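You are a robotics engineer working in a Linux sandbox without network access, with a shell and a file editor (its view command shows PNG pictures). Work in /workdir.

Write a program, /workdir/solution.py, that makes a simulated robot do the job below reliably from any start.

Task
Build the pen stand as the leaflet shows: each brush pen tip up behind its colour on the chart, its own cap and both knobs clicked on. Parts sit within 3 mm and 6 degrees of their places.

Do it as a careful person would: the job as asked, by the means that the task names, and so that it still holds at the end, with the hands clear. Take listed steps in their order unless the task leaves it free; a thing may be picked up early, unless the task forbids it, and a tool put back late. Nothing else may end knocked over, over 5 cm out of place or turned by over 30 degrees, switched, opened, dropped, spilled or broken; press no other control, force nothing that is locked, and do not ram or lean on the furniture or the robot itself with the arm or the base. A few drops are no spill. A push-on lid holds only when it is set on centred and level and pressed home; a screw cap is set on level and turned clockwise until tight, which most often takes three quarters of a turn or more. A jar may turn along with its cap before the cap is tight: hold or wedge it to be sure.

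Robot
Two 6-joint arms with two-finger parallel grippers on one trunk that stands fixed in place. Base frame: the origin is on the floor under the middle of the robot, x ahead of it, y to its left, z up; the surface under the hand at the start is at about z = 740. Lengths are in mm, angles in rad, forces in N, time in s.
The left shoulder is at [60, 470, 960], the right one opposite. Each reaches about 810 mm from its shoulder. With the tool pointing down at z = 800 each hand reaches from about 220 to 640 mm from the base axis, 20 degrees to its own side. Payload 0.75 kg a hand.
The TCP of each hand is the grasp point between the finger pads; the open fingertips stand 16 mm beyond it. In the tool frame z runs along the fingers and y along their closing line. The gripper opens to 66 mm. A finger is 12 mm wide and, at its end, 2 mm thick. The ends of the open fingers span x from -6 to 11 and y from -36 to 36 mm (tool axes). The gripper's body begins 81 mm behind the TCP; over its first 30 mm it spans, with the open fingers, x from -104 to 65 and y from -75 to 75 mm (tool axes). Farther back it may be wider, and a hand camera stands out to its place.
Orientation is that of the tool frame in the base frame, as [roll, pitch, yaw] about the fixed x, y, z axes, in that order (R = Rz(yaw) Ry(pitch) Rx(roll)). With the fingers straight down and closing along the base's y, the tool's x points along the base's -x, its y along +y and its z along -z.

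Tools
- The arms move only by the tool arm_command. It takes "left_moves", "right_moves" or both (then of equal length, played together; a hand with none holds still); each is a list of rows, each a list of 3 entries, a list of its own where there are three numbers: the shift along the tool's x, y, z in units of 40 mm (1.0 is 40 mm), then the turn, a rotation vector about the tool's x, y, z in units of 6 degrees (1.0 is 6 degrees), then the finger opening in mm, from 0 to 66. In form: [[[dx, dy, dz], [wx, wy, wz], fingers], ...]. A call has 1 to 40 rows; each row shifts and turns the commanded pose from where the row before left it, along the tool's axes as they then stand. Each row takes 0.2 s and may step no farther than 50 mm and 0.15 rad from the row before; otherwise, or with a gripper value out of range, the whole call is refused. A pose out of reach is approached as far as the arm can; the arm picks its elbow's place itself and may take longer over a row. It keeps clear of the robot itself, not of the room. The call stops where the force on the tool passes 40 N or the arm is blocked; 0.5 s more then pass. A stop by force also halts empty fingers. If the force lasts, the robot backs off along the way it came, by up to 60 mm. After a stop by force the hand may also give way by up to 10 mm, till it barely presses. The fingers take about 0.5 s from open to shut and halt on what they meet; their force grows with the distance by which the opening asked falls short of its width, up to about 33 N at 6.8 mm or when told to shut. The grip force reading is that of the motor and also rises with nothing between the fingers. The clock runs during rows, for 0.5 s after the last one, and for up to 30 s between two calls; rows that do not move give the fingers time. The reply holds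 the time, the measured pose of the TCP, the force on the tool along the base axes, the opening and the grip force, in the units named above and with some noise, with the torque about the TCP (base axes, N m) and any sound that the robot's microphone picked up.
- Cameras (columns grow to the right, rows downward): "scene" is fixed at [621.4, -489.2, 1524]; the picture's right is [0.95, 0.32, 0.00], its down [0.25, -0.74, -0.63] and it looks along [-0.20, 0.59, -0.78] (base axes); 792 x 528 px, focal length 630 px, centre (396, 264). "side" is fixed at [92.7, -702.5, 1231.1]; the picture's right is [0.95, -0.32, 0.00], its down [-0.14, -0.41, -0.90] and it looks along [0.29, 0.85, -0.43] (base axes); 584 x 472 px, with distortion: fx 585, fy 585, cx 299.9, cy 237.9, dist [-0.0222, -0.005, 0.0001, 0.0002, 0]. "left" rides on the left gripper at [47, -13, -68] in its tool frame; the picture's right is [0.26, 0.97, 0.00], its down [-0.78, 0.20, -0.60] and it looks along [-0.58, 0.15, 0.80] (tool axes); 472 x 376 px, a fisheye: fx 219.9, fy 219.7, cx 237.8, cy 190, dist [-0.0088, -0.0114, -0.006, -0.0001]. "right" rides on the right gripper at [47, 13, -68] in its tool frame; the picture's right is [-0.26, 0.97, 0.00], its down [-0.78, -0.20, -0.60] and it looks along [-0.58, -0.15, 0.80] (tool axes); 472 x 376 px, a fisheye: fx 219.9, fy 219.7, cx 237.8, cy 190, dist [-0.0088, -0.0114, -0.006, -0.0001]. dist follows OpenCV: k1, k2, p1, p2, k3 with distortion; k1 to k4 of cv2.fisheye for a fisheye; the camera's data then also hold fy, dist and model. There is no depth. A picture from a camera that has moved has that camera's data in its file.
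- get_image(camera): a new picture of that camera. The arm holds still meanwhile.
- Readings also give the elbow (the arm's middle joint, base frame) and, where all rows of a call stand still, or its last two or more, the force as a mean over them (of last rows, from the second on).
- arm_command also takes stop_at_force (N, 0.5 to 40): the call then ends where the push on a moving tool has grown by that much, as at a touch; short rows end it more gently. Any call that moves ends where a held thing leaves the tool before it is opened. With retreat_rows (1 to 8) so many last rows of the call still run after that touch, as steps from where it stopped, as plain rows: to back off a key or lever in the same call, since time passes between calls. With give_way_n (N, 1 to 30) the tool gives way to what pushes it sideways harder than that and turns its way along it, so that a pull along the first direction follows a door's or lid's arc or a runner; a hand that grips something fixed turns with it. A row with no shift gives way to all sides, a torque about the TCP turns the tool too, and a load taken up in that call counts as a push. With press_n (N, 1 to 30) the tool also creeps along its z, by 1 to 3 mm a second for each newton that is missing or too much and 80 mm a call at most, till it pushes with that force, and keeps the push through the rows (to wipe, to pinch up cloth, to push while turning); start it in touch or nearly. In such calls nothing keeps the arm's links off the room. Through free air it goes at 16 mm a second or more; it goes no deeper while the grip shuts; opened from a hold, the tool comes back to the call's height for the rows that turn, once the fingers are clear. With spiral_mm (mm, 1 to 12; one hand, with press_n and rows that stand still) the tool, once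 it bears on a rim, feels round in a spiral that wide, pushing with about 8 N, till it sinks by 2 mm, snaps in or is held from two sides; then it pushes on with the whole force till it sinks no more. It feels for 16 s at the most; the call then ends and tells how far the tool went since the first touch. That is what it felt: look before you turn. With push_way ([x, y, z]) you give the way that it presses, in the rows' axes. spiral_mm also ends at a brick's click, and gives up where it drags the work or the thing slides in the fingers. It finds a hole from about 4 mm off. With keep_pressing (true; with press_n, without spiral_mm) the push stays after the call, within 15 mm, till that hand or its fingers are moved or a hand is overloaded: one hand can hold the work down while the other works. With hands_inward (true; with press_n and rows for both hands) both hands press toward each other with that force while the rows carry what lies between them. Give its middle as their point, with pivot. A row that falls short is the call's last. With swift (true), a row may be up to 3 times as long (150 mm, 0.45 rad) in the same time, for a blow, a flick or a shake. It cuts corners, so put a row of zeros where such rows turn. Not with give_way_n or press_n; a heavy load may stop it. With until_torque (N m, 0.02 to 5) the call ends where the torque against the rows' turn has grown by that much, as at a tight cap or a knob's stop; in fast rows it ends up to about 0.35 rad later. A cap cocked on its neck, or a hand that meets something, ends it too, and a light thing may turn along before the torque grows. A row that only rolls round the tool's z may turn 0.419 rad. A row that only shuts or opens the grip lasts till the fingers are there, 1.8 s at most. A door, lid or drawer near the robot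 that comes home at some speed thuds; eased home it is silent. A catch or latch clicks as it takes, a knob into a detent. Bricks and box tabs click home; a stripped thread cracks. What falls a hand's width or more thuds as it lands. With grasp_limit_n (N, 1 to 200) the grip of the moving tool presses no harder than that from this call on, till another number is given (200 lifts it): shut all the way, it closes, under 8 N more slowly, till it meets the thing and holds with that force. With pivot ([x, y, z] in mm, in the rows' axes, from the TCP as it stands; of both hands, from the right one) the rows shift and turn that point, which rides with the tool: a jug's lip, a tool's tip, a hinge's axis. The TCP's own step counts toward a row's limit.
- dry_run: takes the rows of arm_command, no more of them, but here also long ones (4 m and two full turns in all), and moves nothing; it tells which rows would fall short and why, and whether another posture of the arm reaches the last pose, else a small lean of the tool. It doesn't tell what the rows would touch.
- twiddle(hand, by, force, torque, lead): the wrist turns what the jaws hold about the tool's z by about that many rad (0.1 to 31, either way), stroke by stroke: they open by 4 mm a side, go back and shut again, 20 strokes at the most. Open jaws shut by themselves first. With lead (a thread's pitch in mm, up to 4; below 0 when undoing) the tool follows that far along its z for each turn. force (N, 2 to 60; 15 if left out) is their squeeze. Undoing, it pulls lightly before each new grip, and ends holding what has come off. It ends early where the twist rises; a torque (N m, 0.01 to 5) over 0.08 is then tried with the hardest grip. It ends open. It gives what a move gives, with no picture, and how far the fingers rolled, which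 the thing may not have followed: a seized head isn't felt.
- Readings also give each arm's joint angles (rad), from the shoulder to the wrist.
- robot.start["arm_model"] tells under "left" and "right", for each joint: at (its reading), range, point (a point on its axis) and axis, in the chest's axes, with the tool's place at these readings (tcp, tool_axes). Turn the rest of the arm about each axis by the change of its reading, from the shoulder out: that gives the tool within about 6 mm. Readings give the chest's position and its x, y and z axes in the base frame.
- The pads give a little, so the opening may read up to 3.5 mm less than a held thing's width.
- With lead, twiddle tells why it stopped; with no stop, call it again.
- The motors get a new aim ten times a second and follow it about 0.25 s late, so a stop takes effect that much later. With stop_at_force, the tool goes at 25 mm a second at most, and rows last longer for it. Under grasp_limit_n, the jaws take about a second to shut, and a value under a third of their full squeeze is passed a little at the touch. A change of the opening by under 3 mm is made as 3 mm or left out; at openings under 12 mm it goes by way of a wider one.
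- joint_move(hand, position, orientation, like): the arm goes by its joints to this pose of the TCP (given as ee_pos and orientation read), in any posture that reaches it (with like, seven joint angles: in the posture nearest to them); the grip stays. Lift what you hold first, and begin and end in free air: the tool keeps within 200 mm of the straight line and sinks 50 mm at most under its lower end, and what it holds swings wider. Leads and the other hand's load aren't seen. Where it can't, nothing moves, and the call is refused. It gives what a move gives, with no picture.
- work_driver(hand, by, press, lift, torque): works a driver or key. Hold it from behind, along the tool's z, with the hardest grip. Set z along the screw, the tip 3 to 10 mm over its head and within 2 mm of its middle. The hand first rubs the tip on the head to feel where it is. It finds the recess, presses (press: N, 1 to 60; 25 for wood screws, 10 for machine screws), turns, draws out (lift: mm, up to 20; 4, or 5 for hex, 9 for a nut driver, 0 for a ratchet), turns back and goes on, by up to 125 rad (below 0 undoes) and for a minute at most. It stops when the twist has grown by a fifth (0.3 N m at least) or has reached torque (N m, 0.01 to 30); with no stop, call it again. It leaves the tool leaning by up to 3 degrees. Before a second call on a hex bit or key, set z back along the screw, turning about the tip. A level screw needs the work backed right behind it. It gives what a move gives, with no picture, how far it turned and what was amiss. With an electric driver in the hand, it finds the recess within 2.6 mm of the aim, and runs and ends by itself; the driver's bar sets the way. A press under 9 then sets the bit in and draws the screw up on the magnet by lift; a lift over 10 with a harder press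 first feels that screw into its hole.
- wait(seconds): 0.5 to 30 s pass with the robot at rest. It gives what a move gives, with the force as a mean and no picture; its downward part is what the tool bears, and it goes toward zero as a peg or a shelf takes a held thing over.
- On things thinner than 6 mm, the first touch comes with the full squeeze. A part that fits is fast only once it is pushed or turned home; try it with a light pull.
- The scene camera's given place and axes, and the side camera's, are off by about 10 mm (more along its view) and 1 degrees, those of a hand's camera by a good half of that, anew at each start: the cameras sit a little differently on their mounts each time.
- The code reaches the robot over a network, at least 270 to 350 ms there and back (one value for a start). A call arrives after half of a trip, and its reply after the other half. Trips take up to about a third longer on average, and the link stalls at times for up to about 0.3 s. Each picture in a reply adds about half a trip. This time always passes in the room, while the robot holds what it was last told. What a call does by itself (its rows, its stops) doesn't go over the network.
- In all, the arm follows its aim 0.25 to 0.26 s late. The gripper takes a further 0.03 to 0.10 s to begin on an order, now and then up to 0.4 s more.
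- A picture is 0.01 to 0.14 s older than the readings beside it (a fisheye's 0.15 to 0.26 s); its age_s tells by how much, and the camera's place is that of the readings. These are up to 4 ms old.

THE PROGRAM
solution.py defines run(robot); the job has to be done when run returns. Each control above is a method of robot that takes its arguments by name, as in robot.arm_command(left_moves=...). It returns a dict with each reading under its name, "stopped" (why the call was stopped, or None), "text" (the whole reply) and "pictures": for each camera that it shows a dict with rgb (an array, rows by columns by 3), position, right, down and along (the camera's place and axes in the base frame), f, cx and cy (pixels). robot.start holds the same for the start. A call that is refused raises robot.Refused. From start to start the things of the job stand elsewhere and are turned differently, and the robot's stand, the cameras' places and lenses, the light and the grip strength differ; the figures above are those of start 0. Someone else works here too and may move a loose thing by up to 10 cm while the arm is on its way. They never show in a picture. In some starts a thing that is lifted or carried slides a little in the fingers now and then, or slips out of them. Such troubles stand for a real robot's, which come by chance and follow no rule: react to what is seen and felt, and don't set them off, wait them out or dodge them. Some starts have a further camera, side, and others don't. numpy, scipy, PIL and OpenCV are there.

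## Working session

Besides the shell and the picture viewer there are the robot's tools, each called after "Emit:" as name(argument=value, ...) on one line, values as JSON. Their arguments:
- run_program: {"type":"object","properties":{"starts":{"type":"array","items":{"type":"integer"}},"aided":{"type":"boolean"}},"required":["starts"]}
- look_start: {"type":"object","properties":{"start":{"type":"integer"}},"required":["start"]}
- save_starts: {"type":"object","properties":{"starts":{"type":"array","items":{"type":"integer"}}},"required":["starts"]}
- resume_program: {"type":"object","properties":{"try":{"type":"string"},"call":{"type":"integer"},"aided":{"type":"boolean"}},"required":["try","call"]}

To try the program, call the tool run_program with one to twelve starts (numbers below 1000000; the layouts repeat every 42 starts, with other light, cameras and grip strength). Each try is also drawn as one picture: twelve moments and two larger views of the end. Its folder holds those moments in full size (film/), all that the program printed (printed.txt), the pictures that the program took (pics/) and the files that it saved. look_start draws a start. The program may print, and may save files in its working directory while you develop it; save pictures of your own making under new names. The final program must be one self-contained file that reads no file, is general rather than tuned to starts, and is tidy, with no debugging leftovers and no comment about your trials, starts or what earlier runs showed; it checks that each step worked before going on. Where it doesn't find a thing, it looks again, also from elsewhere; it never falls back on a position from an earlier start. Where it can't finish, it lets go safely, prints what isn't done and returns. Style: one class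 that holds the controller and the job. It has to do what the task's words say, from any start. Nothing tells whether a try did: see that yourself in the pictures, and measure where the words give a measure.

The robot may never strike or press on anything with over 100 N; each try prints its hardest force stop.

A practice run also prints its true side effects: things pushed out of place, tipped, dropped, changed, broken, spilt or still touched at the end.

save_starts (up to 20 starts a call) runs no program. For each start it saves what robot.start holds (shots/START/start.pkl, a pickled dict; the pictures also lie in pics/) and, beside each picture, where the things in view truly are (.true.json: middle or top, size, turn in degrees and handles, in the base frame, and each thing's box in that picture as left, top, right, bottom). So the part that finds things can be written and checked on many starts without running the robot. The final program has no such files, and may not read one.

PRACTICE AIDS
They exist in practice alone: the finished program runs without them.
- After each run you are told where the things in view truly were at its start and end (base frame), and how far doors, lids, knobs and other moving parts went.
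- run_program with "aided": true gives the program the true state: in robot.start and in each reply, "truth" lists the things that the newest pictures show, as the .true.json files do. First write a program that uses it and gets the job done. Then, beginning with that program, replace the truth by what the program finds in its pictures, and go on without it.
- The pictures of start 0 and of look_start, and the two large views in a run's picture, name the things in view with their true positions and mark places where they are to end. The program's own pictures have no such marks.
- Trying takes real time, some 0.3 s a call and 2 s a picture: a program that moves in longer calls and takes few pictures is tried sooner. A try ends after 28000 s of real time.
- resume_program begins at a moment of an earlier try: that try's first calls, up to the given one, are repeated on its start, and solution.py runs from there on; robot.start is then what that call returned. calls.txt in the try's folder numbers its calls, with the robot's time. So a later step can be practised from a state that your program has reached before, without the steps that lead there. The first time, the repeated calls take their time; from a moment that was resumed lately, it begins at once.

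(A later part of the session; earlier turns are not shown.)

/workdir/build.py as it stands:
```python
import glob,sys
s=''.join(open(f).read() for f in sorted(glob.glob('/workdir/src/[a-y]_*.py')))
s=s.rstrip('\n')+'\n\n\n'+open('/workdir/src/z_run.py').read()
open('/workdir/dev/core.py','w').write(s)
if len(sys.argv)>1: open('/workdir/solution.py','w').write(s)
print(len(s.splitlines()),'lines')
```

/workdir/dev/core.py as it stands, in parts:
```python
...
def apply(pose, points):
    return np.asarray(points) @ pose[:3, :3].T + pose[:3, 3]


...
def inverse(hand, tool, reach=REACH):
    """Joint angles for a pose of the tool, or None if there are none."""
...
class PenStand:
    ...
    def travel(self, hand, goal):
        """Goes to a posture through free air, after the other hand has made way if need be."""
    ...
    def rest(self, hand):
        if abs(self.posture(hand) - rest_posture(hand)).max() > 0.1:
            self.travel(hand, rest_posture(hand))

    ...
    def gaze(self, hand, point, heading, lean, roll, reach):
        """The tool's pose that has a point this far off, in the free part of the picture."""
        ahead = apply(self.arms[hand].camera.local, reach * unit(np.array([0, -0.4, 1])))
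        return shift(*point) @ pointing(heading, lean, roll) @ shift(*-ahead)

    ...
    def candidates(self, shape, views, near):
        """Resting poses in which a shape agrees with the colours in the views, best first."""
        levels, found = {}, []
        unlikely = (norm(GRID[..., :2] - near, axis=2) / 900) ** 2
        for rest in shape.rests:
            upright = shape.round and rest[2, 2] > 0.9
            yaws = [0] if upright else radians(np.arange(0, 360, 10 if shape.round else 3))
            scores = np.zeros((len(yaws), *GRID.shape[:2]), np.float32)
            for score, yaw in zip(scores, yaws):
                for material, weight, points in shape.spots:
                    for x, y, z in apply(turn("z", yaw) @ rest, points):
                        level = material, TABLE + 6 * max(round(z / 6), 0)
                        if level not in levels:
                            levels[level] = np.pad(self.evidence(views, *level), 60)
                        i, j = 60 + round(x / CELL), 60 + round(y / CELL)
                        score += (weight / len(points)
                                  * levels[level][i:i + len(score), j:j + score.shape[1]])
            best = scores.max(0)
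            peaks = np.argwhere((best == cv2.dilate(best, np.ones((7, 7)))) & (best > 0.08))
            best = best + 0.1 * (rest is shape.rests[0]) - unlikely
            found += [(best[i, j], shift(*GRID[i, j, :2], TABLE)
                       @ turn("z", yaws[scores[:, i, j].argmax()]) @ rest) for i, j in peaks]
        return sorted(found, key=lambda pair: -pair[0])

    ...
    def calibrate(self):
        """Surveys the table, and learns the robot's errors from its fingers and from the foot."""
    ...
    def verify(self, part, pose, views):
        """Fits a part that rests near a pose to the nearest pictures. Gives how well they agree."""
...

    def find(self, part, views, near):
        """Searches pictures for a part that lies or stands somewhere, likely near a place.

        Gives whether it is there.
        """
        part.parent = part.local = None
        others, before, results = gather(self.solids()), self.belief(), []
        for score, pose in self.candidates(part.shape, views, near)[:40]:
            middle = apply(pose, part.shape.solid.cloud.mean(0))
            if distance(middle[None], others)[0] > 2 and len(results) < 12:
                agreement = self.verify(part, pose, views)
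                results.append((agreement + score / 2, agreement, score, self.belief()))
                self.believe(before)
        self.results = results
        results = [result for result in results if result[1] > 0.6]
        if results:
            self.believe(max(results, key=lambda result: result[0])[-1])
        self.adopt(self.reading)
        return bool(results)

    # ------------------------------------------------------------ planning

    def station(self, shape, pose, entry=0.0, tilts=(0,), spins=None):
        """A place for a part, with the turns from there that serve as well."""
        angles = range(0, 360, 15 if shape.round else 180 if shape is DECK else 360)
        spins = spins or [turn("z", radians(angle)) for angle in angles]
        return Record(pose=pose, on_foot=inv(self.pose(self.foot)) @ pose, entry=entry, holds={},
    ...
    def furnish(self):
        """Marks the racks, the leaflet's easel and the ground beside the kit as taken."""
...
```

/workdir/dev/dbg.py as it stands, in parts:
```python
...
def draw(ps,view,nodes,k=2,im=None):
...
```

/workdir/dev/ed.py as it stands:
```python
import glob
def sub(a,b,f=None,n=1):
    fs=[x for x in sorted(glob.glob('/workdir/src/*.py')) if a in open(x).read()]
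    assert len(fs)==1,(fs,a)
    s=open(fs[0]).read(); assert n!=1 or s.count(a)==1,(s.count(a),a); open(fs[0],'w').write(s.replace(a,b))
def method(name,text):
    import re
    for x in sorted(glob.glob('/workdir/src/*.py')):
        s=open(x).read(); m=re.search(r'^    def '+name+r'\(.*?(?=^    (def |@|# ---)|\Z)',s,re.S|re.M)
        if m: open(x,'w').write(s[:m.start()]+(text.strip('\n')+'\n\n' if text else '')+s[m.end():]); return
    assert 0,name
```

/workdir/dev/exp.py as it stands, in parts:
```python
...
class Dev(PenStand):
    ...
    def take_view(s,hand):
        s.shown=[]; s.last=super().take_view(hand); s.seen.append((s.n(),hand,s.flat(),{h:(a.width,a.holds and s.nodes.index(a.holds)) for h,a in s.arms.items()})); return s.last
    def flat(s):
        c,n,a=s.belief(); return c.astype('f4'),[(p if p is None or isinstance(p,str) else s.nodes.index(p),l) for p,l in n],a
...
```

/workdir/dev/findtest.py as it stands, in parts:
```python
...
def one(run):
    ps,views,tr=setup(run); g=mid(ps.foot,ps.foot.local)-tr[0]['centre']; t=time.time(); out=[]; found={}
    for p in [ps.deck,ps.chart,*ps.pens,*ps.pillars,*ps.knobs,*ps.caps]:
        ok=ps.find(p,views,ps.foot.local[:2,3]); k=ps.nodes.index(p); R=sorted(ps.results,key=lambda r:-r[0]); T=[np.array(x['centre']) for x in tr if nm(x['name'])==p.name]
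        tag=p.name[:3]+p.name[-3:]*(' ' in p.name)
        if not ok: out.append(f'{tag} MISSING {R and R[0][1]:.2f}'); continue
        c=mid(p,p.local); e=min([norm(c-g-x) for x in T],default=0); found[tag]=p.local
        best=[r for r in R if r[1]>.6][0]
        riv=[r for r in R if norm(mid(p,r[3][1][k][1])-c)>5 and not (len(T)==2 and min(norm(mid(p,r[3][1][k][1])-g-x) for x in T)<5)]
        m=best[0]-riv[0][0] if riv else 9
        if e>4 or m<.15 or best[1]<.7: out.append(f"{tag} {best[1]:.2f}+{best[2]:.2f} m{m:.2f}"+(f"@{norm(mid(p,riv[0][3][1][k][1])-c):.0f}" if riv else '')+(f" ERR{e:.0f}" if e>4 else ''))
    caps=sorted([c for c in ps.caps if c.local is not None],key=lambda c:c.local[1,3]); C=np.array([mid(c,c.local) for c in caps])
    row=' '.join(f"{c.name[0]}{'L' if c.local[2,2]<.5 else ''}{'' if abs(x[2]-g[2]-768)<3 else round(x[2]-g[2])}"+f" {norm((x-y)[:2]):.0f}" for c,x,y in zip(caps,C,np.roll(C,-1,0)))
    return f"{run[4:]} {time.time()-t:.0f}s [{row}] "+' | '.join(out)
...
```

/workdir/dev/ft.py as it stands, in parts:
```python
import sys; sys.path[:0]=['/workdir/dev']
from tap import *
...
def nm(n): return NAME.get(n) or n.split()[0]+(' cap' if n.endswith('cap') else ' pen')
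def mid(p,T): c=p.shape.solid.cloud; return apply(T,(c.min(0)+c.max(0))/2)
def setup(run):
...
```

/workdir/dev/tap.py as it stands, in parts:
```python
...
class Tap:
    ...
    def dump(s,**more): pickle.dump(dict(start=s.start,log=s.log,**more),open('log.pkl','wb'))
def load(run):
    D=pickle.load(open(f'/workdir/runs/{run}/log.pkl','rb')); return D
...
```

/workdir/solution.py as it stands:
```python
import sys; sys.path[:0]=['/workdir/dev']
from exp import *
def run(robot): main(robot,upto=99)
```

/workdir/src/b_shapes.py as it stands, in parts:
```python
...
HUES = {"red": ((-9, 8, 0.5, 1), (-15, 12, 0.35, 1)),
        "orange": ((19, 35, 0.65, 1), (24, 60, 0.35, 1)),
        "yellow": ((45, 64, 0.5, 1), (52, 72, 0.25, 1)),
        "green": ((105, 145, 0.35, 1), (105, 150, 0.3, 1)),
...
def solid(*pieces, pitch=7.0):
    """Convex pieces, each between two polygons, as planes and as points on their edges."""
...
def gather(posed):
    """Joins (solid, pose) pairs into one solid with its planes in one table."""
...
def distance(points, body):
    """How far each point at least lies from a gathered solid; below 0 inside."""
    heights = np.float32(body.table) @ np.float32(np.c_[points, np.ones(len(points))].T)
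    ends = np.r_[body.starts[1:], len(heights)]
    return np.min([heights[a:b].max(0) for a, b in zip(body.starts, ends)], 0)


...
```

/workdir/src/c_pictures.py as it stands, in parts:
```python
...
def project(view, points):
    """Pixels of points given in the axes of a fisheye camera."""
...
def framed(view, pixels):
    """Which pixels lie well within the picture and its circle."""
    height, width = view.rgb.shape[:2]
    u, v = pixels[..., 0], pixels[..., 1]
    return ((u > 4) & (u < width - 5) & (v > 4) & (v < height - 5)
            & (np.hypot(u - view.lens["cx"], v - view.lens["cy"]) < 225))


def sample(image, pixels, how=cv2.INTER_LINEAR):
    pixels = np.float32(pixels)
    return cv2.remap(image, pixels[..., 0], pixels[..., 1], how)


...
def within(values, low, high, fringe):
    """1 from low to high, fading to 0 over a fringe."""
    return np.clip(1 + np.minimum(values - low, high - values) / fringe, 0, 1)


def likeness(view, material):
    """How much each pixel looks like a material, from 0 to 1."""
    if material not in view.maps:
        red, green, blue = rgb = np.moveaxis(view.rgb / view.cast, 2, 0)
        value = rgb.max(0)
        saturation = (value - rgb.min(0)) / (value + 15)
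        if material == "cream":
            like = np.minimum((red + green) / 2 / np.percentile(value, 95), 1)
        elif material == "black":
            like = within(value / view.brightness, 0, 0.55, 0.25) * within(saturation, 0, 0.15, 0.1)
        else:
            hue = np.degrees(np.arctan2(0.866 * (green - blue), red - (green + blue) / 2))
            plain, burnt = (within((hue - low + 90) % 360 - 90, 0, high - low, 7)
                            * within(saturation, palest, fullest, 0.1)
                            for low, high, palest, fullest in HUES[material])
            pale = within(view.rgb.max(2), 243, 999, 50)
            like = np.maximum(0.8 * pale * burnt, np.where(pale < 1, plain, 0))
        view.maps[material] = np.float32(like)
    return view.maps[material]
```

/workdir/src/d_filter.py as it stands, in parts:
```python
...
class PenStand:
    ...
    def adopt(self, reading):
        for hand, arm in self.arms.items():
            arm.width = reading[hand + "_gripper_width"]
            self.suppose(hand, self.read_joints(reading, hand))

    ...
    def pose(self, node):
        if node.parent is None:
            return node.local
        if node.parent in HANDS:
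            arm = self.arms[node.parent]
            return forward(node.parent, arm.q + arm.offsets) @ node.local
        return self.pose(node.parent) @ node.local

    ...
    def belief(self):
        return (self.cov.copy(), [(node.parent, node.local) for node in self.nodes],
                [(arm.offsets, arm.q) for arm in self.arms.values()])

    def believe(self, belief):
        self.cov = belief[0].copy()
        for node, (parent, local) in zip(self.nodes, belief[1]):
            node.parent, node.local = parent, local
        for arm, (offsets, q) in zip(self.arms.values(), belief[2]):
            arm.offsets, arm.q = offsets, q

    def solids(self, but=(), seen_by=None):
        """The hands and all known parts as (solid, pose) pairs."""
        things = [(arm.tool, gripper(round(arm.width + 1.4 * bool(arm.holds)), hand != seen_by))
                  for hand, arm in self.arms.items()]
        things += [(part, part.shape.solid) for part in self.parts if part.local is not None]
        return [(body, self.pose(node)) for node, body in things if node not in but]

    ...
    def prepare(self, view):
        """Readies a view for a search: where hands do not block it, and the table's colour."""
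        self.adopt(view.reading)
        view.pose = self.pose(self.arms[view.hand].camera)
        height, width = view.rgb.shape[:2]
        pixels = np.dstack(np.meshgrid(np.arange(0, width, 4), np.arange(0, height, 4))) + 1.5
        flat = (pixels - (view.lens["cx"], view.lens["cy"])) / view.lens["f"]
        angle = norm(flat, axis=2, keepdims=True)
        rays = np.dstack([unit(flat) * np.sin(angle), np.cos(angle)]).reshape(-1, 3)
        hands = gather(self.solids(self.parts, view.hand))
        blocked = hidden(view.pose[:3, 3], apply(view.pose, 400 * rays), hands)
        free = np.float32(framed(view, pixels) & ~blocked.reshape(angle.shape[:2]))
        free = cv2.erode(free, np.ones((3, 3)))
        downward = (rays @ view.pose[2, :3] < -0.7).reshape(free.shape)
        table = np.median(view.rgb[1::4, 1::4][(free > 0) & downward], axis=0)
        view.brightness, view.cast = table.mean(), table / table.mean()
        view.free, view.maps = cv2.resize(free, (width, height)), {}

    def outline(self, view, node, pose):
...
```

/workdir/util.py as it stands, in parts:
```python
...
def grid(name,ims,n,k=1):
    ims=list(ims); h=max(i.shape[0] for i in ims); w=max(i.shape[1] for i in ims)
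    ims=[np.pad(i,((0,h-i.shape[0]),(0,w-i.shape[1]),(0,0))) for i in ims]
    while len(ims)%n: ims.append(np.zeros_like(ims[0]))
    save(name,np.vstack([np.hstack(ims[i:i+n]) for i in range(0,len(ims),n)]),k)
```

View /workdir/v/a.png

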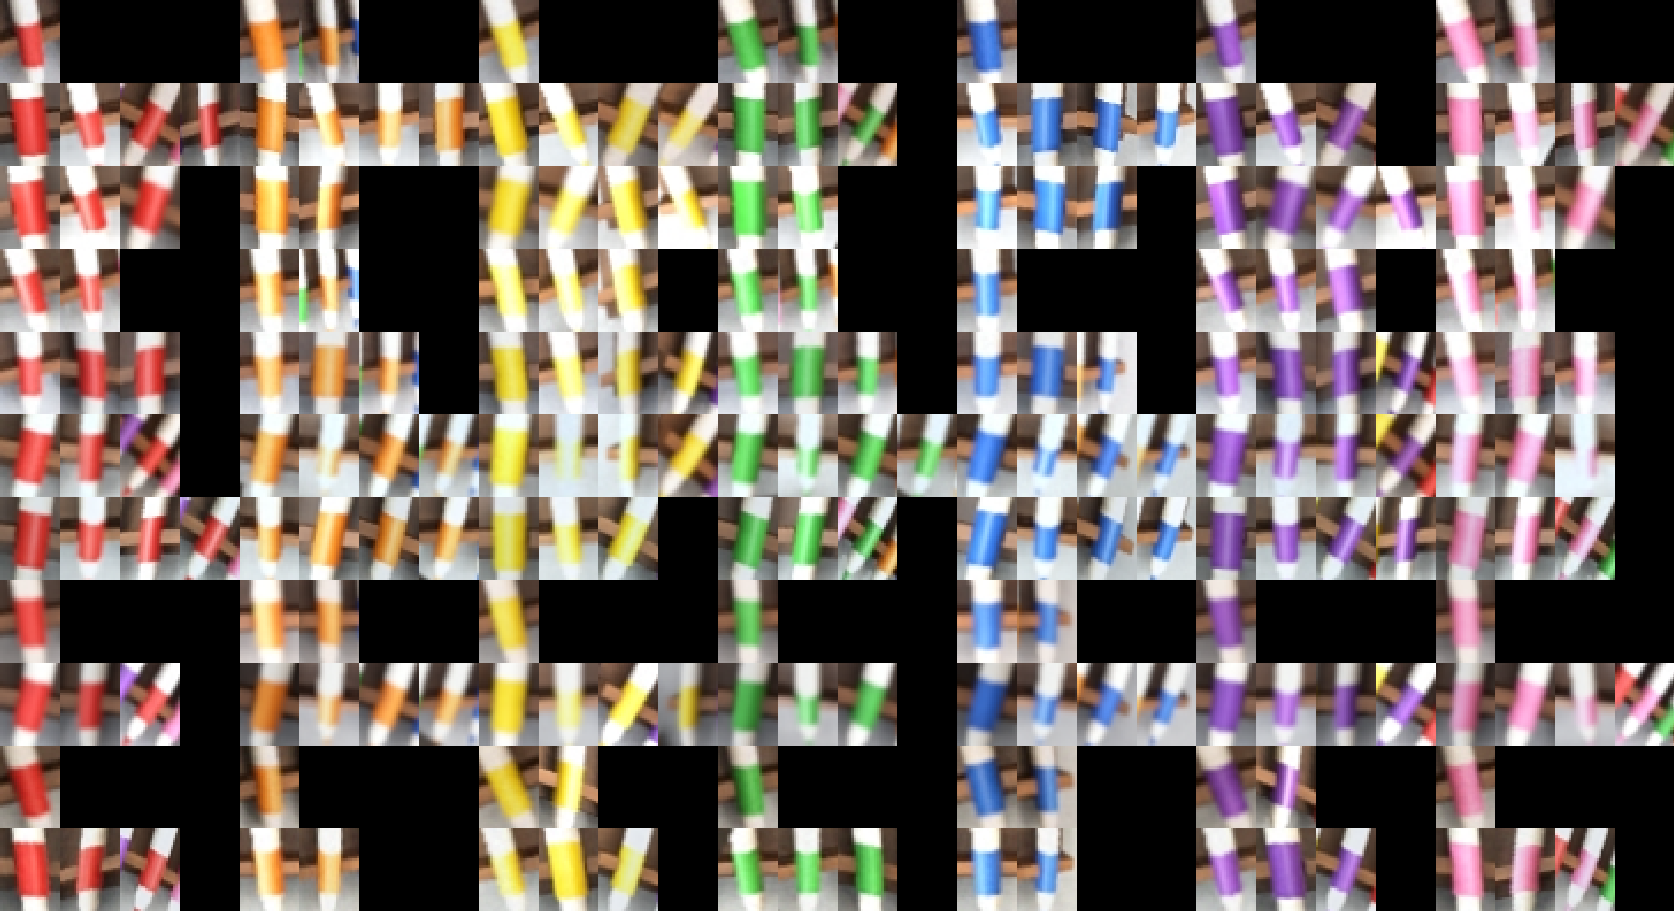

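```bash
cd /workdir; python3 - <<'E'
import sys; sys.path[:0]=['/workdir/dev']
from ed import *
sub('"orange": ((19, 35, 0.65, 1), (24, 60, 0.35, 1)),','"orange": ((19, 36, 0.62, 1), (24, 44, 0.35, 1)),')
sub('"yellow": ((45, 64, 0.5, 1), (52, 72, 0.25, 1)),','"yellow": ((48, 64, 0.5, 1), (53, 72, 0.25, 1)),')
sub('pale = within(view.rgb.max(2), 243, 999, 50)','pale = within((view.rgb / view.white).max(2), 0.95, 9, 0.25)')
sub('''        view.brightness, view.cast = table.mean(), table / table.mean()
''','''        view.brightness, view.cast = table.mean(), table / table.mean()
        view.white = np.maximum(np.percentile(view.rgb, 99.5, axis=(0, 1)), 215)
''')
sub('like = np.maximum(0.8 * pale * burnt, np.where(pale < 1, plain, 0))','like = np.maximum(0.8 * pale * burnt, plain)')
E
python3 build.py; cat > dev/fdbg.py <<'E'
import sys; sys.path[:0]=['/workdir/dev']
from ft import *
ims=[]
for spec in sys.argv[1:]:
    run,name=spec.split(':'); ps,views,tr=setup(run); near=ps.foot.local[:2,3]
    for p in [ps.deck,ps.chart,*ps.pens,*ps.pillars,*ps.knobs,*ps.caps]:
        if p.name[-3:]==name[-3:] or p in (ps.deck,ps.chart): ps.find(p,views,near)
        if p.name==name and p is not ps.pillars[0] and p is not ps.knobs[0]: break
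    k=ps.nodes.index(p); T=[t['centre'] for t in tr if nm(t['name'])==name]; print(run,name,T,'gauge',mid(ps.foot,ps.foot.local)-tr[0]['centre'])
    R=sorted(ps.results,key=lambda r:-r[0])
    for a,b,c,bel in R[:4]: print('  ',round(b,2),round(float(c),2),mid(p,bel[1][k][1]),bel[1][k][1][:3,2])
    for r in R[:2]:
        ps.believe(r[3]); c=mid(p,p.local); n=0
        for v in sorted(views,key=lambda v:norm(v.pose[:3,3]-c)):
            ps.adopt(v.reading); px=project(v,apply(inv(v.pose),c))
            if n<2 and framed(v,px) and sample(v.free,px[None,None])[0,0]>.5:
                n+=1; ims.append(cv2.getRectSubPix(draw(ps,v,[p],k=3),(420,420),tuple(map(float,px*3))))
        ims+=[np.zeros((420,420,3),np.uint8)]*(2-n)
util.grid('a',ims,4)
E
OMP_NUM_THREADS=1 python3 dev/fdbg.py "008_start11:pink pen" "022_start14:yellow pen" "009_start3:pillar"
```

```text
1813 lines
008_start11 pink pen [[384.0, 149.0, 759.0]] gauge [-3.32 -0.16  0.15]
   0.93 0.53 [380.   114.18 758.59] [ 1.    0.01 -0.  ]
   0.9 0.41 [379.95 149.41 758.41] [ 1.  0. -0.]
   0.9 0.41 [379.92 148.92 758.43] [ 1.  0. -0.]
   0.72 0.49 [353.48 149.24 758.62] [-1. -0.  0.]
022_start14 yellow pen [[293.0, 104.0, 759.0]] gauge [-3.36 -3.98 -0.94]
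   0.91 0.71 [290.71 101.35 757.85] [ 1.   -0.1  -0.01]
   0.64 0.64 [265.38 103.61 758.3 ] [-1.   0.1  0. ]
   0.72 0.46 [292.29 103.09 746.36] [ 0.99 -0.1  -0.  ]
   0.51 0.42 [265.64 103.77 747.19] [-1.   0.1  0. ]
009_start3 pillar [[407.0, -459.0, 776.0], [480.0, -313.0, 776.0]] gauge [ 3.98  1.38 -0.11]
   0.7 0.49 [465.68 421.17 749.11] [-0.13 -0.99  0.  ]
   0.61 0.53 [465.26 401.75 749.24] [-0.13 -0.99  0.01]
   0.56 0.6 [462.98 395.29 748.98] [ 0.25  0.97 -0.  ]
   0.6 0.47 [ 314.91 -149.13  775.73] [0.01 0.02 1.  ]
```

View /workdir/v/a.png

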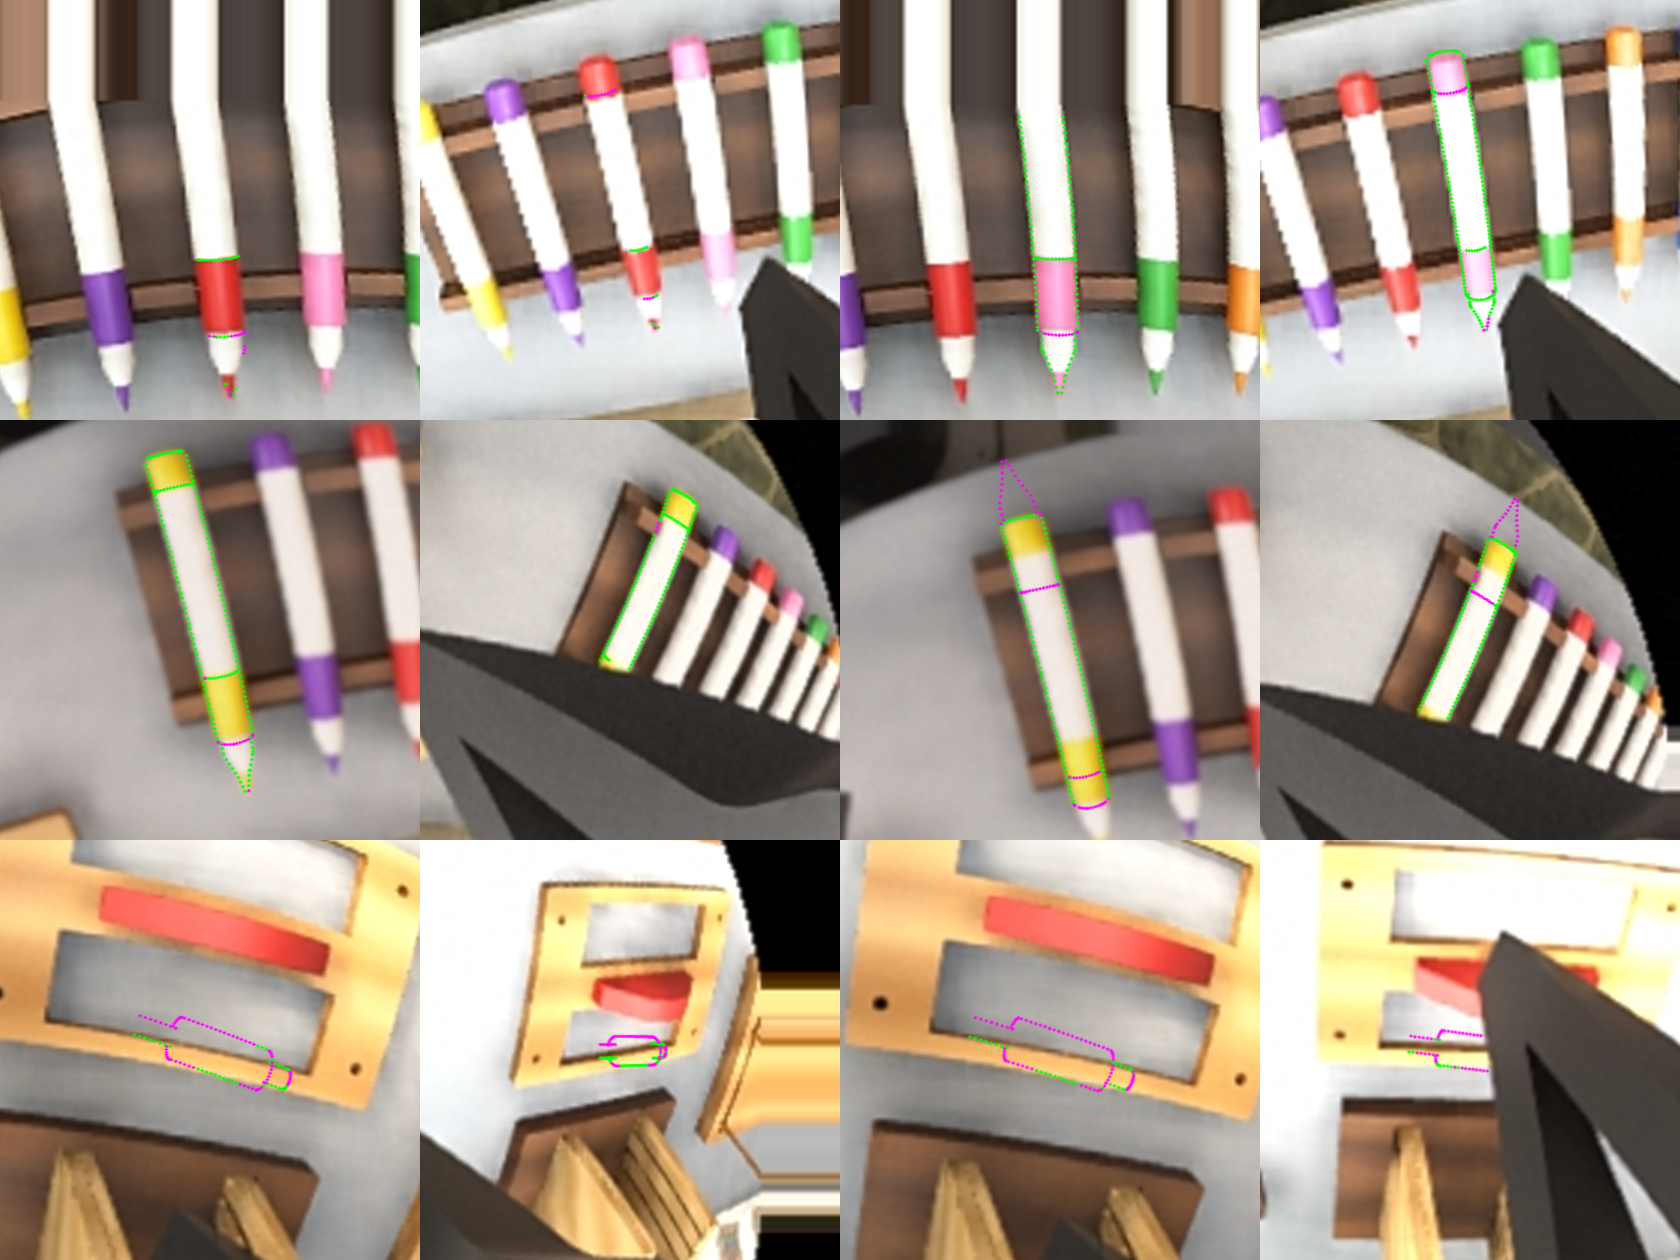

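```bash
cd /workdir; python3 - <<'E'
import json,glob,numpy as np
R={}
for s in range(42):
    seen={}
    for fn in glob.glob(f'/workdir/shots/{s}/pics/*.true.json'):
        T=json.load(open(fn)); T=T['things'] if isinstance(T,dict) else T
        for t in T: seen[t['name'],tuple(t['centre'])]=t
    f=[k[1] for k in seen if k[0]=='pen stand foot'][0]
    for n,c in seen:
        n='cap' if n.endswith('cap') else 'pen' if n.endswith('brush pen') else n
        R.setdefault(n,[]).append([*(np.array(c)-f)[:2],*c[:2]])
for n,a in R.items(): a=np.array(a); print(n,len(a),'rel',a.min(0)[:2],a.max(0)[:2],'abs',a.min(0)[2:],a.max(0)[2:])
a=np.array(R['pillar']); print(sorted([(int(x[2]),int(x[3])) for x in a],key=lambda p:p[1]))
E
```

```text
pen stand foot 42 rel [0. 0.] [0. 0.] abs [404. -52.] [573. 138.]
pillar 84 rel [-248. -496.] [254.  53.] abs [ 249. -459.] [740.  87.]
pen deck 42 rel [-143. -323.] [-84. -89.] abs [ 320. -286.] [470. -19.]
colour chart 42 rel [77. 72.] [150. 244.] abs [503. 102.] [677. 330.]
pen 294 rel [-192.  -50.] [-105.  345.] abs [264. -13.] [454. 438.]
pillar knob 84 rel [ -37. -416.] [  94. -192.] abs [ 396. -408.] [613. -69.]
cap 84 rel [-244. -386.] [-167.  -54.] abs [ 233. -382.] [388.  77.]
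[(407, -459), (539, -440), (474, -399), (395, -393), (297, -382), (500, -382), (314, -355), (432, -351), (249, -345), (369, -343), (533, -340), (306, -339), (397, -320), (396, -317), (610, -316), (519, -314), (480, -313), (453, -312), (332, -311), (714, -308), (517, -305), (413, -303), (322, -303), (660, -302), (292, -300), (426, -298), (586, -296), (269, -290), (616, -285), (358, -279), (721, -278), (360, -270), (574, -270), (519, -270), (491, -266), (477, -250), (511, -236), (620, -235), (529, -232), (474, -220), (531, -219), (669, -217), (682, -211), (658, -211), (450, -194), (662, -179), (442, -174), (740, -174), (628, -172), (595, -162), (574, -159), (500, -156), (584, -150), (737, -143), (413, -143), (616, -98), (681, -94), (496, -94), (472, -87), (560, -77), (490, -76), (599, -59), (502, -51), (652, -25), (570, -7), (518, -2), (586, 1), (624, 1), (648, 4), (584, 6), (556, 7), (613, 8), (557, 8), (651, 16), (621, 25), (543, 43), (394, 44), (644, 46), (617, 50), (606, 52), (430, 61), (556, 73), (349, 84), (640, 87)]
```

```bash
cd /workdir; python3 - <<'E'
import sys; sys.path[:0]=['/workdir/dev']
from ed import *
sub('axis=2) / 900) ** 2','axis=2) / 1500) ** 2')
method('find','''
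    def find(self, part, views, near):
        """Searches pictures for a part that lies or stands somewhere, likely near a place.

        Gives whether it is there.
        """
        part.parent = part.local = None
        others, before, results = gather(self.solids()), self.belief(), []

        def free(pose):
            return distance(apply(pose, [part.shape.solid.cloud.mean(0)]), others)[0] > 2

        for score, pose in self.candidates(part.shape, views, near)[:50]:
            if len(results) == 20 or any(0.95 + score / 2 < result[0] for result in results):
                break
            if free(pose):
                agreement = self.verify(part, pose, views) * free(part.local)
                results.append((agreement + score / 2, agreement, score, self.belief()))
                self.believe(before)
        self.results = results
        results = [result for result in results if result[1] > 0.7]
        if results:
            self.believe(max(results, key=lambda result: result[0])[-1])
        self.adopt(self.reading)
        return bool(results)
''')
E
sed -i 's/r\[1\]>.6\]/r[1]>.7]/' dev/findtest.py; python3 build.py; OMP_NUM_THREADS=1 timeout 570 python3 dev/findtest.py $(cat dev/findruns)
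```

```text
1818 lines
start0 9s [g 48 oL759 37 p 40 b 40 r 40 p 50 yL759 249] 
start11 10s [g 40 o 40 p 40 b 40 r 40 p 40 y 240] pincap 0.86+0.61 m0.11@207
start3 11s [gL759 53 o 40 p 40 b 40 r 40 p 40 y 253] pil 0.83+0.57 m0.14@874 ERR5 | oracap 0.73+0.72 m0.23@11 ERR4 | grecap 0.88+0.62 m0.06@10 | pincap 0.81+0.72 m0.10@418
start30 11s [gL749 94 o 40 p 40 b 40 r 40 p 40 y 293] redpen 0.87+0.76 m0.14@26 | grecap 0.88+0.70 m0.09@567
start5 10s [g 39 o 41 pL759 46 b 40 r 40 p 40 y 240] grepen 0.89+0.85 m0.14@26 | pinpen 0.87+0.48 m0.13@11 | pil 0.85+0.84 m9.00 ERR5 | kno 0.94+1.19 m9.00 ERR4 | pincap 0.93+0.47 m0.08@10
start19 10s [g 40 o 40 p 39 b 43 rL758 44 p 53 yL758 251] blupen 0.88+0.83 m0.14@27
start9 8s [g 51 oL758 38 p 40 b 40 r 40 p 40 y 241] pil 0.90+0.76 m0.13@465 | pil 0.90+0.71 m0.08@6
start14 10s [g 46 oL759 40 p 40 b 39 r 41 p 40 y 241] orapen 0.89+0.60 m0.13@26 | grepen 0.81+0.85 m0.14@26 | blupen 0.79+0.76 m0.14@26
start24 8s [g 40 o 41 p 40 b 39 r 40 p 38 yL758 236] pil 0.84+0.80 m9.00 ERR4
start27 10s [g 40 o 40 p 40 b 41 r 40 p 41 y 241] yelcap 0.79+0.69 m0.06@63
start6 10s [g 41 o 40 p 40 b 40 r 40 p 40 y 240] blupen 0.89+0.76 m0.14@26
```

```bash
cd /workdir; cat > solution.py <<'E'
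import sys; sys.path[:0]=['/workdir/dev']
from exp import *
def run(robot):
    tap=Tap(robot); ps=Dev(tap); ps.snaps={}; ps.seen=[]; ps.shown=[]; marks=[]
    try:
        V=ps.calibrate()
        miss=[p.name for p in [ps.deck,ps.chart,*ps.pens,*ps.pillars,*ps.knobs,*ps.caps] if not ps.find(p,V,ps.foot.local[:2,3])]
        ps.furnish(); print(miss)
        for k,c in enumerate(ps.caps):
            if c.local is None or c.local[2,2]>.5: continue
            m=apply(c.local,(0,0,18)); ax=c.local[:3,2]; hand='right' if m[1]<-60 else 'left'; ps.rest(OTHER[hand])
            hd=(np.degrees(np.arctan2(ax[1],ax[0])))%180-90
            for d in (-70,0,70):
                for lean in range(0,50,8):
                    q=inverse(hand,ps.gaze(hand,m+d*ax,hd,lean,0,150))
                    if q is not None:
                        ps.travel(hand,q); ps.take_view(hand); marks.append((ps.n(),k)); break
    except Exception: traceback.print_exc(file=sys.stdout,limit=-2)
    tap.dump(base=0,seen=ps.seen,belief=ps.flat(),marks=marks)
E
```

```text
(no output)
```

Emit:
run_program(starts=[4,15,17,28,35,39], aided=true)

```text
start 4: the program ran to its end; ended at 122 s after 50 calls; force stops 0; side effects: none; picture: runs/023_start4/film.png
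truly, at the start (base frame, mm): pen stand foot middle [469.0, -38.0, 752.0], turned -86.0 degrees; pillar middle [249.0, -345.0, 776.0], turned -110.0 degrees; pillar middle [397.0, -320.0, 776.0], turned -118.0 degrees; pen deck middle [354.0, -135.0, 756.0], turned -93.0 degrees; colour chart middle [574.0, 144.0, 765.0], turned -90.0 degrees; red brush pen middle [324.0, 131.0, 759.0], turned -80.0 degrees; orange brush pen middle [305.0, 237.0, 759.0], turned -80.0 degrees; yellow brush pen middle [337.0, 59.0, 759.0], turned -80.0 degrees; green brush pen middle [311.0, 202.0, 759.0], turned -80.0 degrees; blue brush pen middle [299.0, 272.0, 759.0], turned -80.0 degrees; purple brush pen middle [331.0, 94.0, 759.0], turned -80.0 degrees; pink brush pen middle [318.0, 165.0, 759.0], turned -80.0 degrees; pillar knob middle [452.0, -249.0, 765.0], turned -88.0 degrees; pillar knob middle [454.0, -309.0, 765.0], turned -88.0 degrees; red brush pen cap middle [268.0, -92.0, 768.0], turned -90.0 degrees; orange brush pen cap middle [254.0, -205.0, 758.0], turned 40.0 degrees
truly, at the end (base frame, mm): pen stand foot middle [469.0, -38.0, 752.0], turned -86.0 degrees; pillar middle [249.0, -345.0, 776.0], turned -110.0 degrees; pillar middle [397.0, -320.0, 776.0], turned -118.0 degrees; pen deck middle [354.0, -135.0, 756.0], turned -93.0 degrees; colour chart middle [574.0, 144.0, 765.0], turned -90.0 degrees; red brush pen middle [324.0, 131.0, 759.0], turned -80.0 degrees; orange brush pen middle [305.0, 237.0, 759.0], turned -80.0 degrees; yellow brush pen middle [337.0, 59.0, 759.0], turned -80.0 degrees; green brush pen middle [311.0, 202.0, 759.0], turned -80.0 degrees; blue brush pen middle [299.0, 272.0, 759.0], turned -80.0 degrees; purple brush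 pen middle [331.0, 94.0, 759.0], turned -80.0 degrees; pink brush pen middle [318.0, 165.0, 759.0], turned -80.0 degrees; pillar knob middle [452.0, -249.0, 765.0], turned -88.0 degrees; pillar knob middle [454.0, -309.0, 765.0], turned -88.0 degrees; red brush pen cap middle [268.0, -92.0, 768.0], turned -90.0 degrees; orange brush pen cap middle [254.0, -205.0, 758.0], turned 40.0 degrees
[]

start 15: the program ran to its end; ended at 109 s after 55 calls; force stops 0; side effects: none; picture: runs/023_start15/film.png
truly, at the start (base frame, mm): pen stand foot middle [571.0, 70.0, 752.0], turned -91.0 degrees; pillar middle [644.0, 46.0, 776.0], turned -107.0 degrees; pillar middle [737.0, -143.0, 776.0], turned -90.0 degrees; pen deck middle [447.0, -19.0, 756.0], turned -97.0 degrees; colour chart middle [655.0, 303.0, 765.0], turned -88.0 degrees; red brush pen middle [431.0, 258.0, 759.0], turned -97.0 degrees; orange brush pen middle [444.0, 365.0, 759.0], turned -97.0 degrees; yellow brush pen middle [421.0, 185.0, 759.0], turned -97.0 degrees; green brush pen middle [440.0, 329.0, 759.0], turned -97.0 degrees; blue brush pen middle [449.0, 400.0, 759.0], turned -97.0 degrees; purple brush pen middle [426.0, 221.0, 759.0], turned -97.0 degrees; pink brush pen middle [435.0, 292.0, 759.0], turned -97.0 degrees; pillar knob middle [573.0, -191.0, 765.0], turned -78.0 degrees; pillar knob middle [586.0, -250.0, 765.0], turned -78.0 degrees; red brush pen cap middle [342.0, -101.0, 758.0], turned 164.0 degrees; orange brush pen cap middle [361.0, -225.0, 768.0], turned -88.0 degrees
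truly, at the end (base frame, mm): pen stand foot middle [571.0, 70.0, 752.0], turned -91.0 degrees; pillar middle [644.0, 46.0, 776.0], turned -107.0 degrees; pillar middle [737.0, -143.0, 776.0], turned -90.0 degrees; pen deck middle [447.0, -19.0, 756.0], turned -97.0 degrees; colour chart middle [655.0, 303.0, 765.0], turned -88.0 degrees; red brush pen middle [431.0, 258.0, 759.0], turned -97.0 degrees; orange brush pen middle [444.0, 365.0, 759.0], turned -97.0 degrees; yellow brush pen middle [421.0, 185.0, 759.0], turned -97.0 degrees; green brush pen middle [440.0, 329.0, 759.0], turned -97.0 degrees; blue brush pen middle [449.0, 400.0, 759.0], turned -97.0 degrees; purple brush pen middle [426.0, 221.0, 759.0], turned -97.0 degrees; pink brush pen middle [435.0, 292.0, 759.0], turned -97.0 degrees; pillar knob middle [573.0, -191.0, 765.0], turned -78.0 degrees; pillar knob middle [586.0, -250.0, 765.0], turned -78.0 degrees; red brush pen cap middle [342.0, -101.0, 758.0], turned 164.0 degrees; orange brush pen cap middle [361.0, -225.0, 768.0], turned -88.0 degrees
[]

start 17: the program ran to its end; ended at 113 s after 55 calls; force stops 0; side effects: none; picture: runs/023_start17/film.png
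truly, at the start (base frame, mm): pen stand foot middle [525.0, 25.0, 752.0], turned -90.0 degrees; pillar middle [394.0, 44.0, 776.0], turned 62.0 degrees; pillar middle [616.0, -98.0, 776.0], turned -148.0 degrees; pen deck middle [404.0, -139.0, 756.0], turned -90.0 degrees; colour chart middle [628.0, 241.0, 765.0], turned -77.0 degrees; red brush pen middle [382.0, 177.0, 759.0], turned -104.0 degrees; orange brush pen middle [409.0, 281.0, 759.0], turned -104.0 degrees; yellow brush pen middle [364.0, 106.0, 759.0], turned -104.0 degrees; green brush pen middle [400.0, 246.0, 759.0], turned -104.0 degrees; blue brush pen middle [418.0, 315.0, 759.0], turned -104.0 degrees; purple brush pen middle [373.0, 141.0, 759.0], turned -104.0 degrees; pink brush pen middle [391.0, 211.0, 759.0], turned -104.0 degrees; pillar knob middle [498.0, -198.0, 765.0], turned -89.0 degrees; pillar knob middle [499.0, -258.0, 765.0], turned -89.0 degrees; red brush pen cap middle [315.0, -155.0, 758.0], turned 58.0 degrees; orange brush pen cap middle [297.0, -267.0, 768.0], turned -94.0 degrees
truly, at the end (base frame, mm): pen stand foot middle [525.0, 25.0, 752.0], turned -90.0 degrees; pillar middle [394.0, 44.0, 776.0], turned 62.0 degrees; pillar middle [616.0, -98.0, 776.0], turned -148.0 degrees; pen deck middle [404.0, -139.0, 756.0], turned -90.0 degrees; colour chart middle [628.0, 241.0, 765.0], turned -77.0 degrees; red brush pen middle [382.0, 177.0, 759.0], turned -104.0 degrees; orange brush pen middle [409.0, 281.0, 759.0], turned -104.0 degrees; yellow brush pen middle [364.0, 106.0, 759.0], turned -104.0 degrees; green brush pen middle [400.0, 246.0, 759.0], turned -104.0 degrees; blue brush pen middle [418.0, 315.0, 759.0], turned -104.0 degrees; purple brush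 pen middle [373.0, 141.0, 759.0], turned -104.0 degrees; pink brush pen middle [391.0, 211.0, 759.0], turned -104.0 degrees; pillar knob middle [498.0, -198.0, 765.0], turned -89.0 degrees; pillar knob middle [499.0, -258.0, 765.0], turned -89.0 degrees; red brush pen cap middle [315.0, -155.0, 758.0], turned 58.0 degrees; orange brush pen cap middle [297.0, -267.0, 768.0], turned -94.0 degrees
[]

start 28: the program ran to its end; ended at 117 s after 50 calls; force stops 0; side effects: none; picture: runs/023_start28/film.png
truly, at the start (base frame, mm): pen stand foot middle [528.0, 8.0, 752.0], turned -89.0 degrees; pillar middle [682.0, -211.0, 776.0], turned -43.0 degrees; pillar middle [430.0, 61.0, 776.0], turned 59.0 degrees; pen deck middle [404.0, -191.0, 756.0], turned -85.0 degrees; colour chart middle [607.0, 214.0, 765.0], turned -89.0 degrees; red brush pen middle [371.0, 210.0, 759.0], turned -92.0 degrees; orange brush pen middle [375.0, 318.0, 759.0], turned -92.0 degrees; yellow brush pen middle [368.0, 137.0, 759.0], turned -92.0 degrees; green brush pen middle [374.0, 282.0, 759.0], turned -92.0 degrees; blue brush pen middle [376.0, 353.0, 759.0], turned -92.0 degrees; purple brush pen middle [370.0, 173.0, 759.0], turned -92.0 degrees; pink brush pen middle [372.0, 245.0, 759.0], turned -92.0 degrees; pillar knob middle [491.0, -228.0, 765.0], turned -61.0 degrees; pillar knob middle [520.0, -280.0, 765.0], turned -61.0 degrees; red brush pen cap middle [307.0, -97.0, 768.0], turned -88.0 degrees; orange brush pen cap middle [319.0, -203.0, 758.0], turned -101.0 degrees
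truly, at the end (base frame, mm): pen stand foot middle [528.0, 8.0, 752.0], turned -89.0 degrees; pillar middle [682.0, -211.0, 776.0], turned -43.0 degrees; pillar middle [430.0, 61.0, 776.0], turned 59.0 degrees; pen deck middle [404.0, -191.0, 756.0], turned -85.0 degrees; colour chart middle [607.0, 214.0, 765.0], turned -89.0 degrees; red brush pen middle [371.0, 210.0, 759.0], turned -92.0 degrees; orange brush pen middle [375.0, 318.0, 759.0], turned -92.0 degrees; yellow brush pen middle [368.0, 137.0, 759.0], turned -92.0 degrees; green brush pen middle [374.0, 282.0, 759.0], turned -92.0 degrees; blue brush pen middle [376.0, 353.0, 759.0], turned -92.0 degrees; purple brush pen middle [370.0, 173.0, 759.0], turned -92.0 degrees; pink brush pen middle [372.0, 245.0, 759.0], turned -92.0 degrees; pillar knob middle [491.0, -228.0, 765.0], turned -61.0 degrees; pillar knob middle [520.0, -280.0, 765.0], turned -61.0 degrees; red brush pen cap middle [307.0, -97.0, 768.0], turned -88.0 degrees; orange brush pen cap middle [319.0, -203.0, 758.0], turned -101.0 degrees
[]

start 35: the program ran to its end; ended at 128 s after 62 calls; force stops 0; side effects: none; picture: runs/023_start35/film.png
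truly, at the start (base frame, mm): pen stand foot middle [561.0, -52.0, 752.0], turned -94.0 degrees; pillar middle [500.0, -382.0, 776.0], turned 158.0 degrees; pillar middle [511.0, -236.0, 776.0], turned -172.0 degrees; pen deck middle [441.0, -197.0, 756.0], turned -91.0 degrees; colour chart middle [648.0, 102.0, 765.0], turned -93.0 degrees; red brush pen middle [384.0, 74.0, 759.0], turned -95.0 degrees; orange brush pen middle [393.0, 182.0, 759.0], turned -95.0 degrees; yellow brush pen middle [378.0, 1.0, 759.0], turned -95.0 degrees; green brush pen middle [390.0, 146.0, 759.0], turned -95.0 degrees; blue brush pen middle [396.0, 217.0, 759.0], turned -95.0 degrees; purple brush pen middle [381.0, 37.0, 759.0], turned -95.0 degrees; pink brush pen middle [387.0, 109.0, 759.0], turned -95.0 degrees; pillar knob middle [563.0, -342.0, 765.0], turned -83.0 degrees; pillar knob middle [570.0, -401.0, 765.0], turned -83.0 degrees; red brush pen cap middle [356.0, -199.0, 768.0], turned -84.0 degrees; orange brush pen cap middle [317.0, -325.0, 748.0], turned -2.0 degrees
truly, at the end (base frame, mm): pen stand foot middle [561.0, -52.0, 752.0], turned -94.0 degrees; pillar middle [500.0, -382.0, 776.0], turned 158.0 degrees; pillar middle [511.0, -236.0, 776.0], turned -172.0 degrees; pen deck middle [441.0, -197.0, 756.0], turned -91.0 degrees; colour chart middle [648.0, 102.0, 765.0], turned -93.0 degrees; red brush pen middle [384.0, 74.0, 759.0], turned -95.0 degrees; orange brush pen middle [393.0, 182.0, 759.0], turned -95.0 degrees; yellow brush pen middle [378.0, 1.0, 759.0], turned -95.0 degrees; green brush pen middle [390.0, 146.0, 759.0], turned -95.0 degrees; blue brush pen middle [396.0, 217.0, 759.0], turned -95.0 degrees; purple brush pen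 middle [381.0, 37.0, 759.0], turned -95.0 degrees; pink brush pen middle [387.0, 109.0, 759.0], turned -95.0 degrees; pillar knob middle [563.0, -342.0, 765.0], turned -83.0 degrees; pillar knob middle [570.0, -401.0, 765.0], turned -83.0 degrees; red brush pen cap middle [356.0, -199.0, 768.0], turned -84.0 degrees; orange brush pen cap middle [317.0, -325.0, 748.0], turned -2.0 degrees
[]

start 39: the program ran to its end; ended at 108 s after 54 calls; force stops 0; side effects: none; picture: runs/023_start39/film.png
truly, at the start (base frame, mm): pen stand foot middle [566.0, 120.0, 752.0], turned -88.0 degrees; pillar middle [560.0, -77.0, 776.0], turned -84.0 degrees; pillar middle [652.0, -25.0, 776.0], turned 167.0 degrees; pen deck middle [447.0, -133.0, 756.0], turned -76.0 degrees; colour chart middle [652.0, 197.0, 765.0], turned -87.0 degrees; red brush pen middle [399.0, 190.0, 759.0], turned -104.0 degrees; orange brush pen middle [425.0, 295.0, 759.0], turned -104.0 degrees; yellow brush pen middle [380.0, 120.0, 759.0], turned -104.0 degrees; green brush pen middle [416.0, 260.0, 759.0], turned -104.0 degrees; blue brush pen middle [434.0, 329.0, 759.0], turned -104.0 degrees; purple brush pen middle [389.0, 155.0, 759.0], turned -104.0 degrees; pink brush pen middle [407.0, 224.0, 759.0], turned -104.0 degrees; pillar knob middle [567.0, -180.0, 765.0], turned -70.0 degrees; pillar knob middle [587.0, -237.0, 765.0], turned -70.0 degrees; red brush pen cap middle [327.0, -80.0, 758.0], turned 112.0 degrees; orange brush pen cap middle [352.0, -208.0, 768.0], turned -87.0 degrees
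truly, at the end (base frame, mm): pen stand foot middle [566.0, 120.0, 752.0], turned -88.0 degrees; pillar middle [560.0, -77.0, 776.0], turned -84.0 degrees; pillar middle [652.0, -25.0, 776.0], turned 167.0 degrees; pen deck middle [447.0, -133.0, 756.0], turned -76.0 degrees; colour chart middle [652.0, 197.0, 765.0], turned -87.0 degrees; red brush pen middle [399.0, 190.0, 759.0], turned -104.0 degrees; orange brush pen middle [425.0, 295.0, 759.0], turned -104.0 degrees; yellow brush pen middle [380.0, 120.0, 759.0], turned -104.0 degrees; green brush pen middle [416.0, 260.0, 759.0], turned -104.0 degrees; blue brush pen middle [434.0, 329.0, 759.0], turned -104.0 degrees; purple brush pen middle [389.0, 155.0, 759.0], turned -104.0 degrees; pink brush pen middle [407.0, 224.0, 759.0], turned -104.0 degrees; pillar knob middle [567.0, -180.0, 765.0], turned -70.0 degrees; pillar knob middle [587.0, -237.0, 765.0], turned -70.0 degrees; red brush pen cap middle [327.0, -80.0, 758.0], turned 112.0 degrees; orange brush pen cap middle [352.0, -208.0, 768.0], turned -87.0 degrees
[]
```

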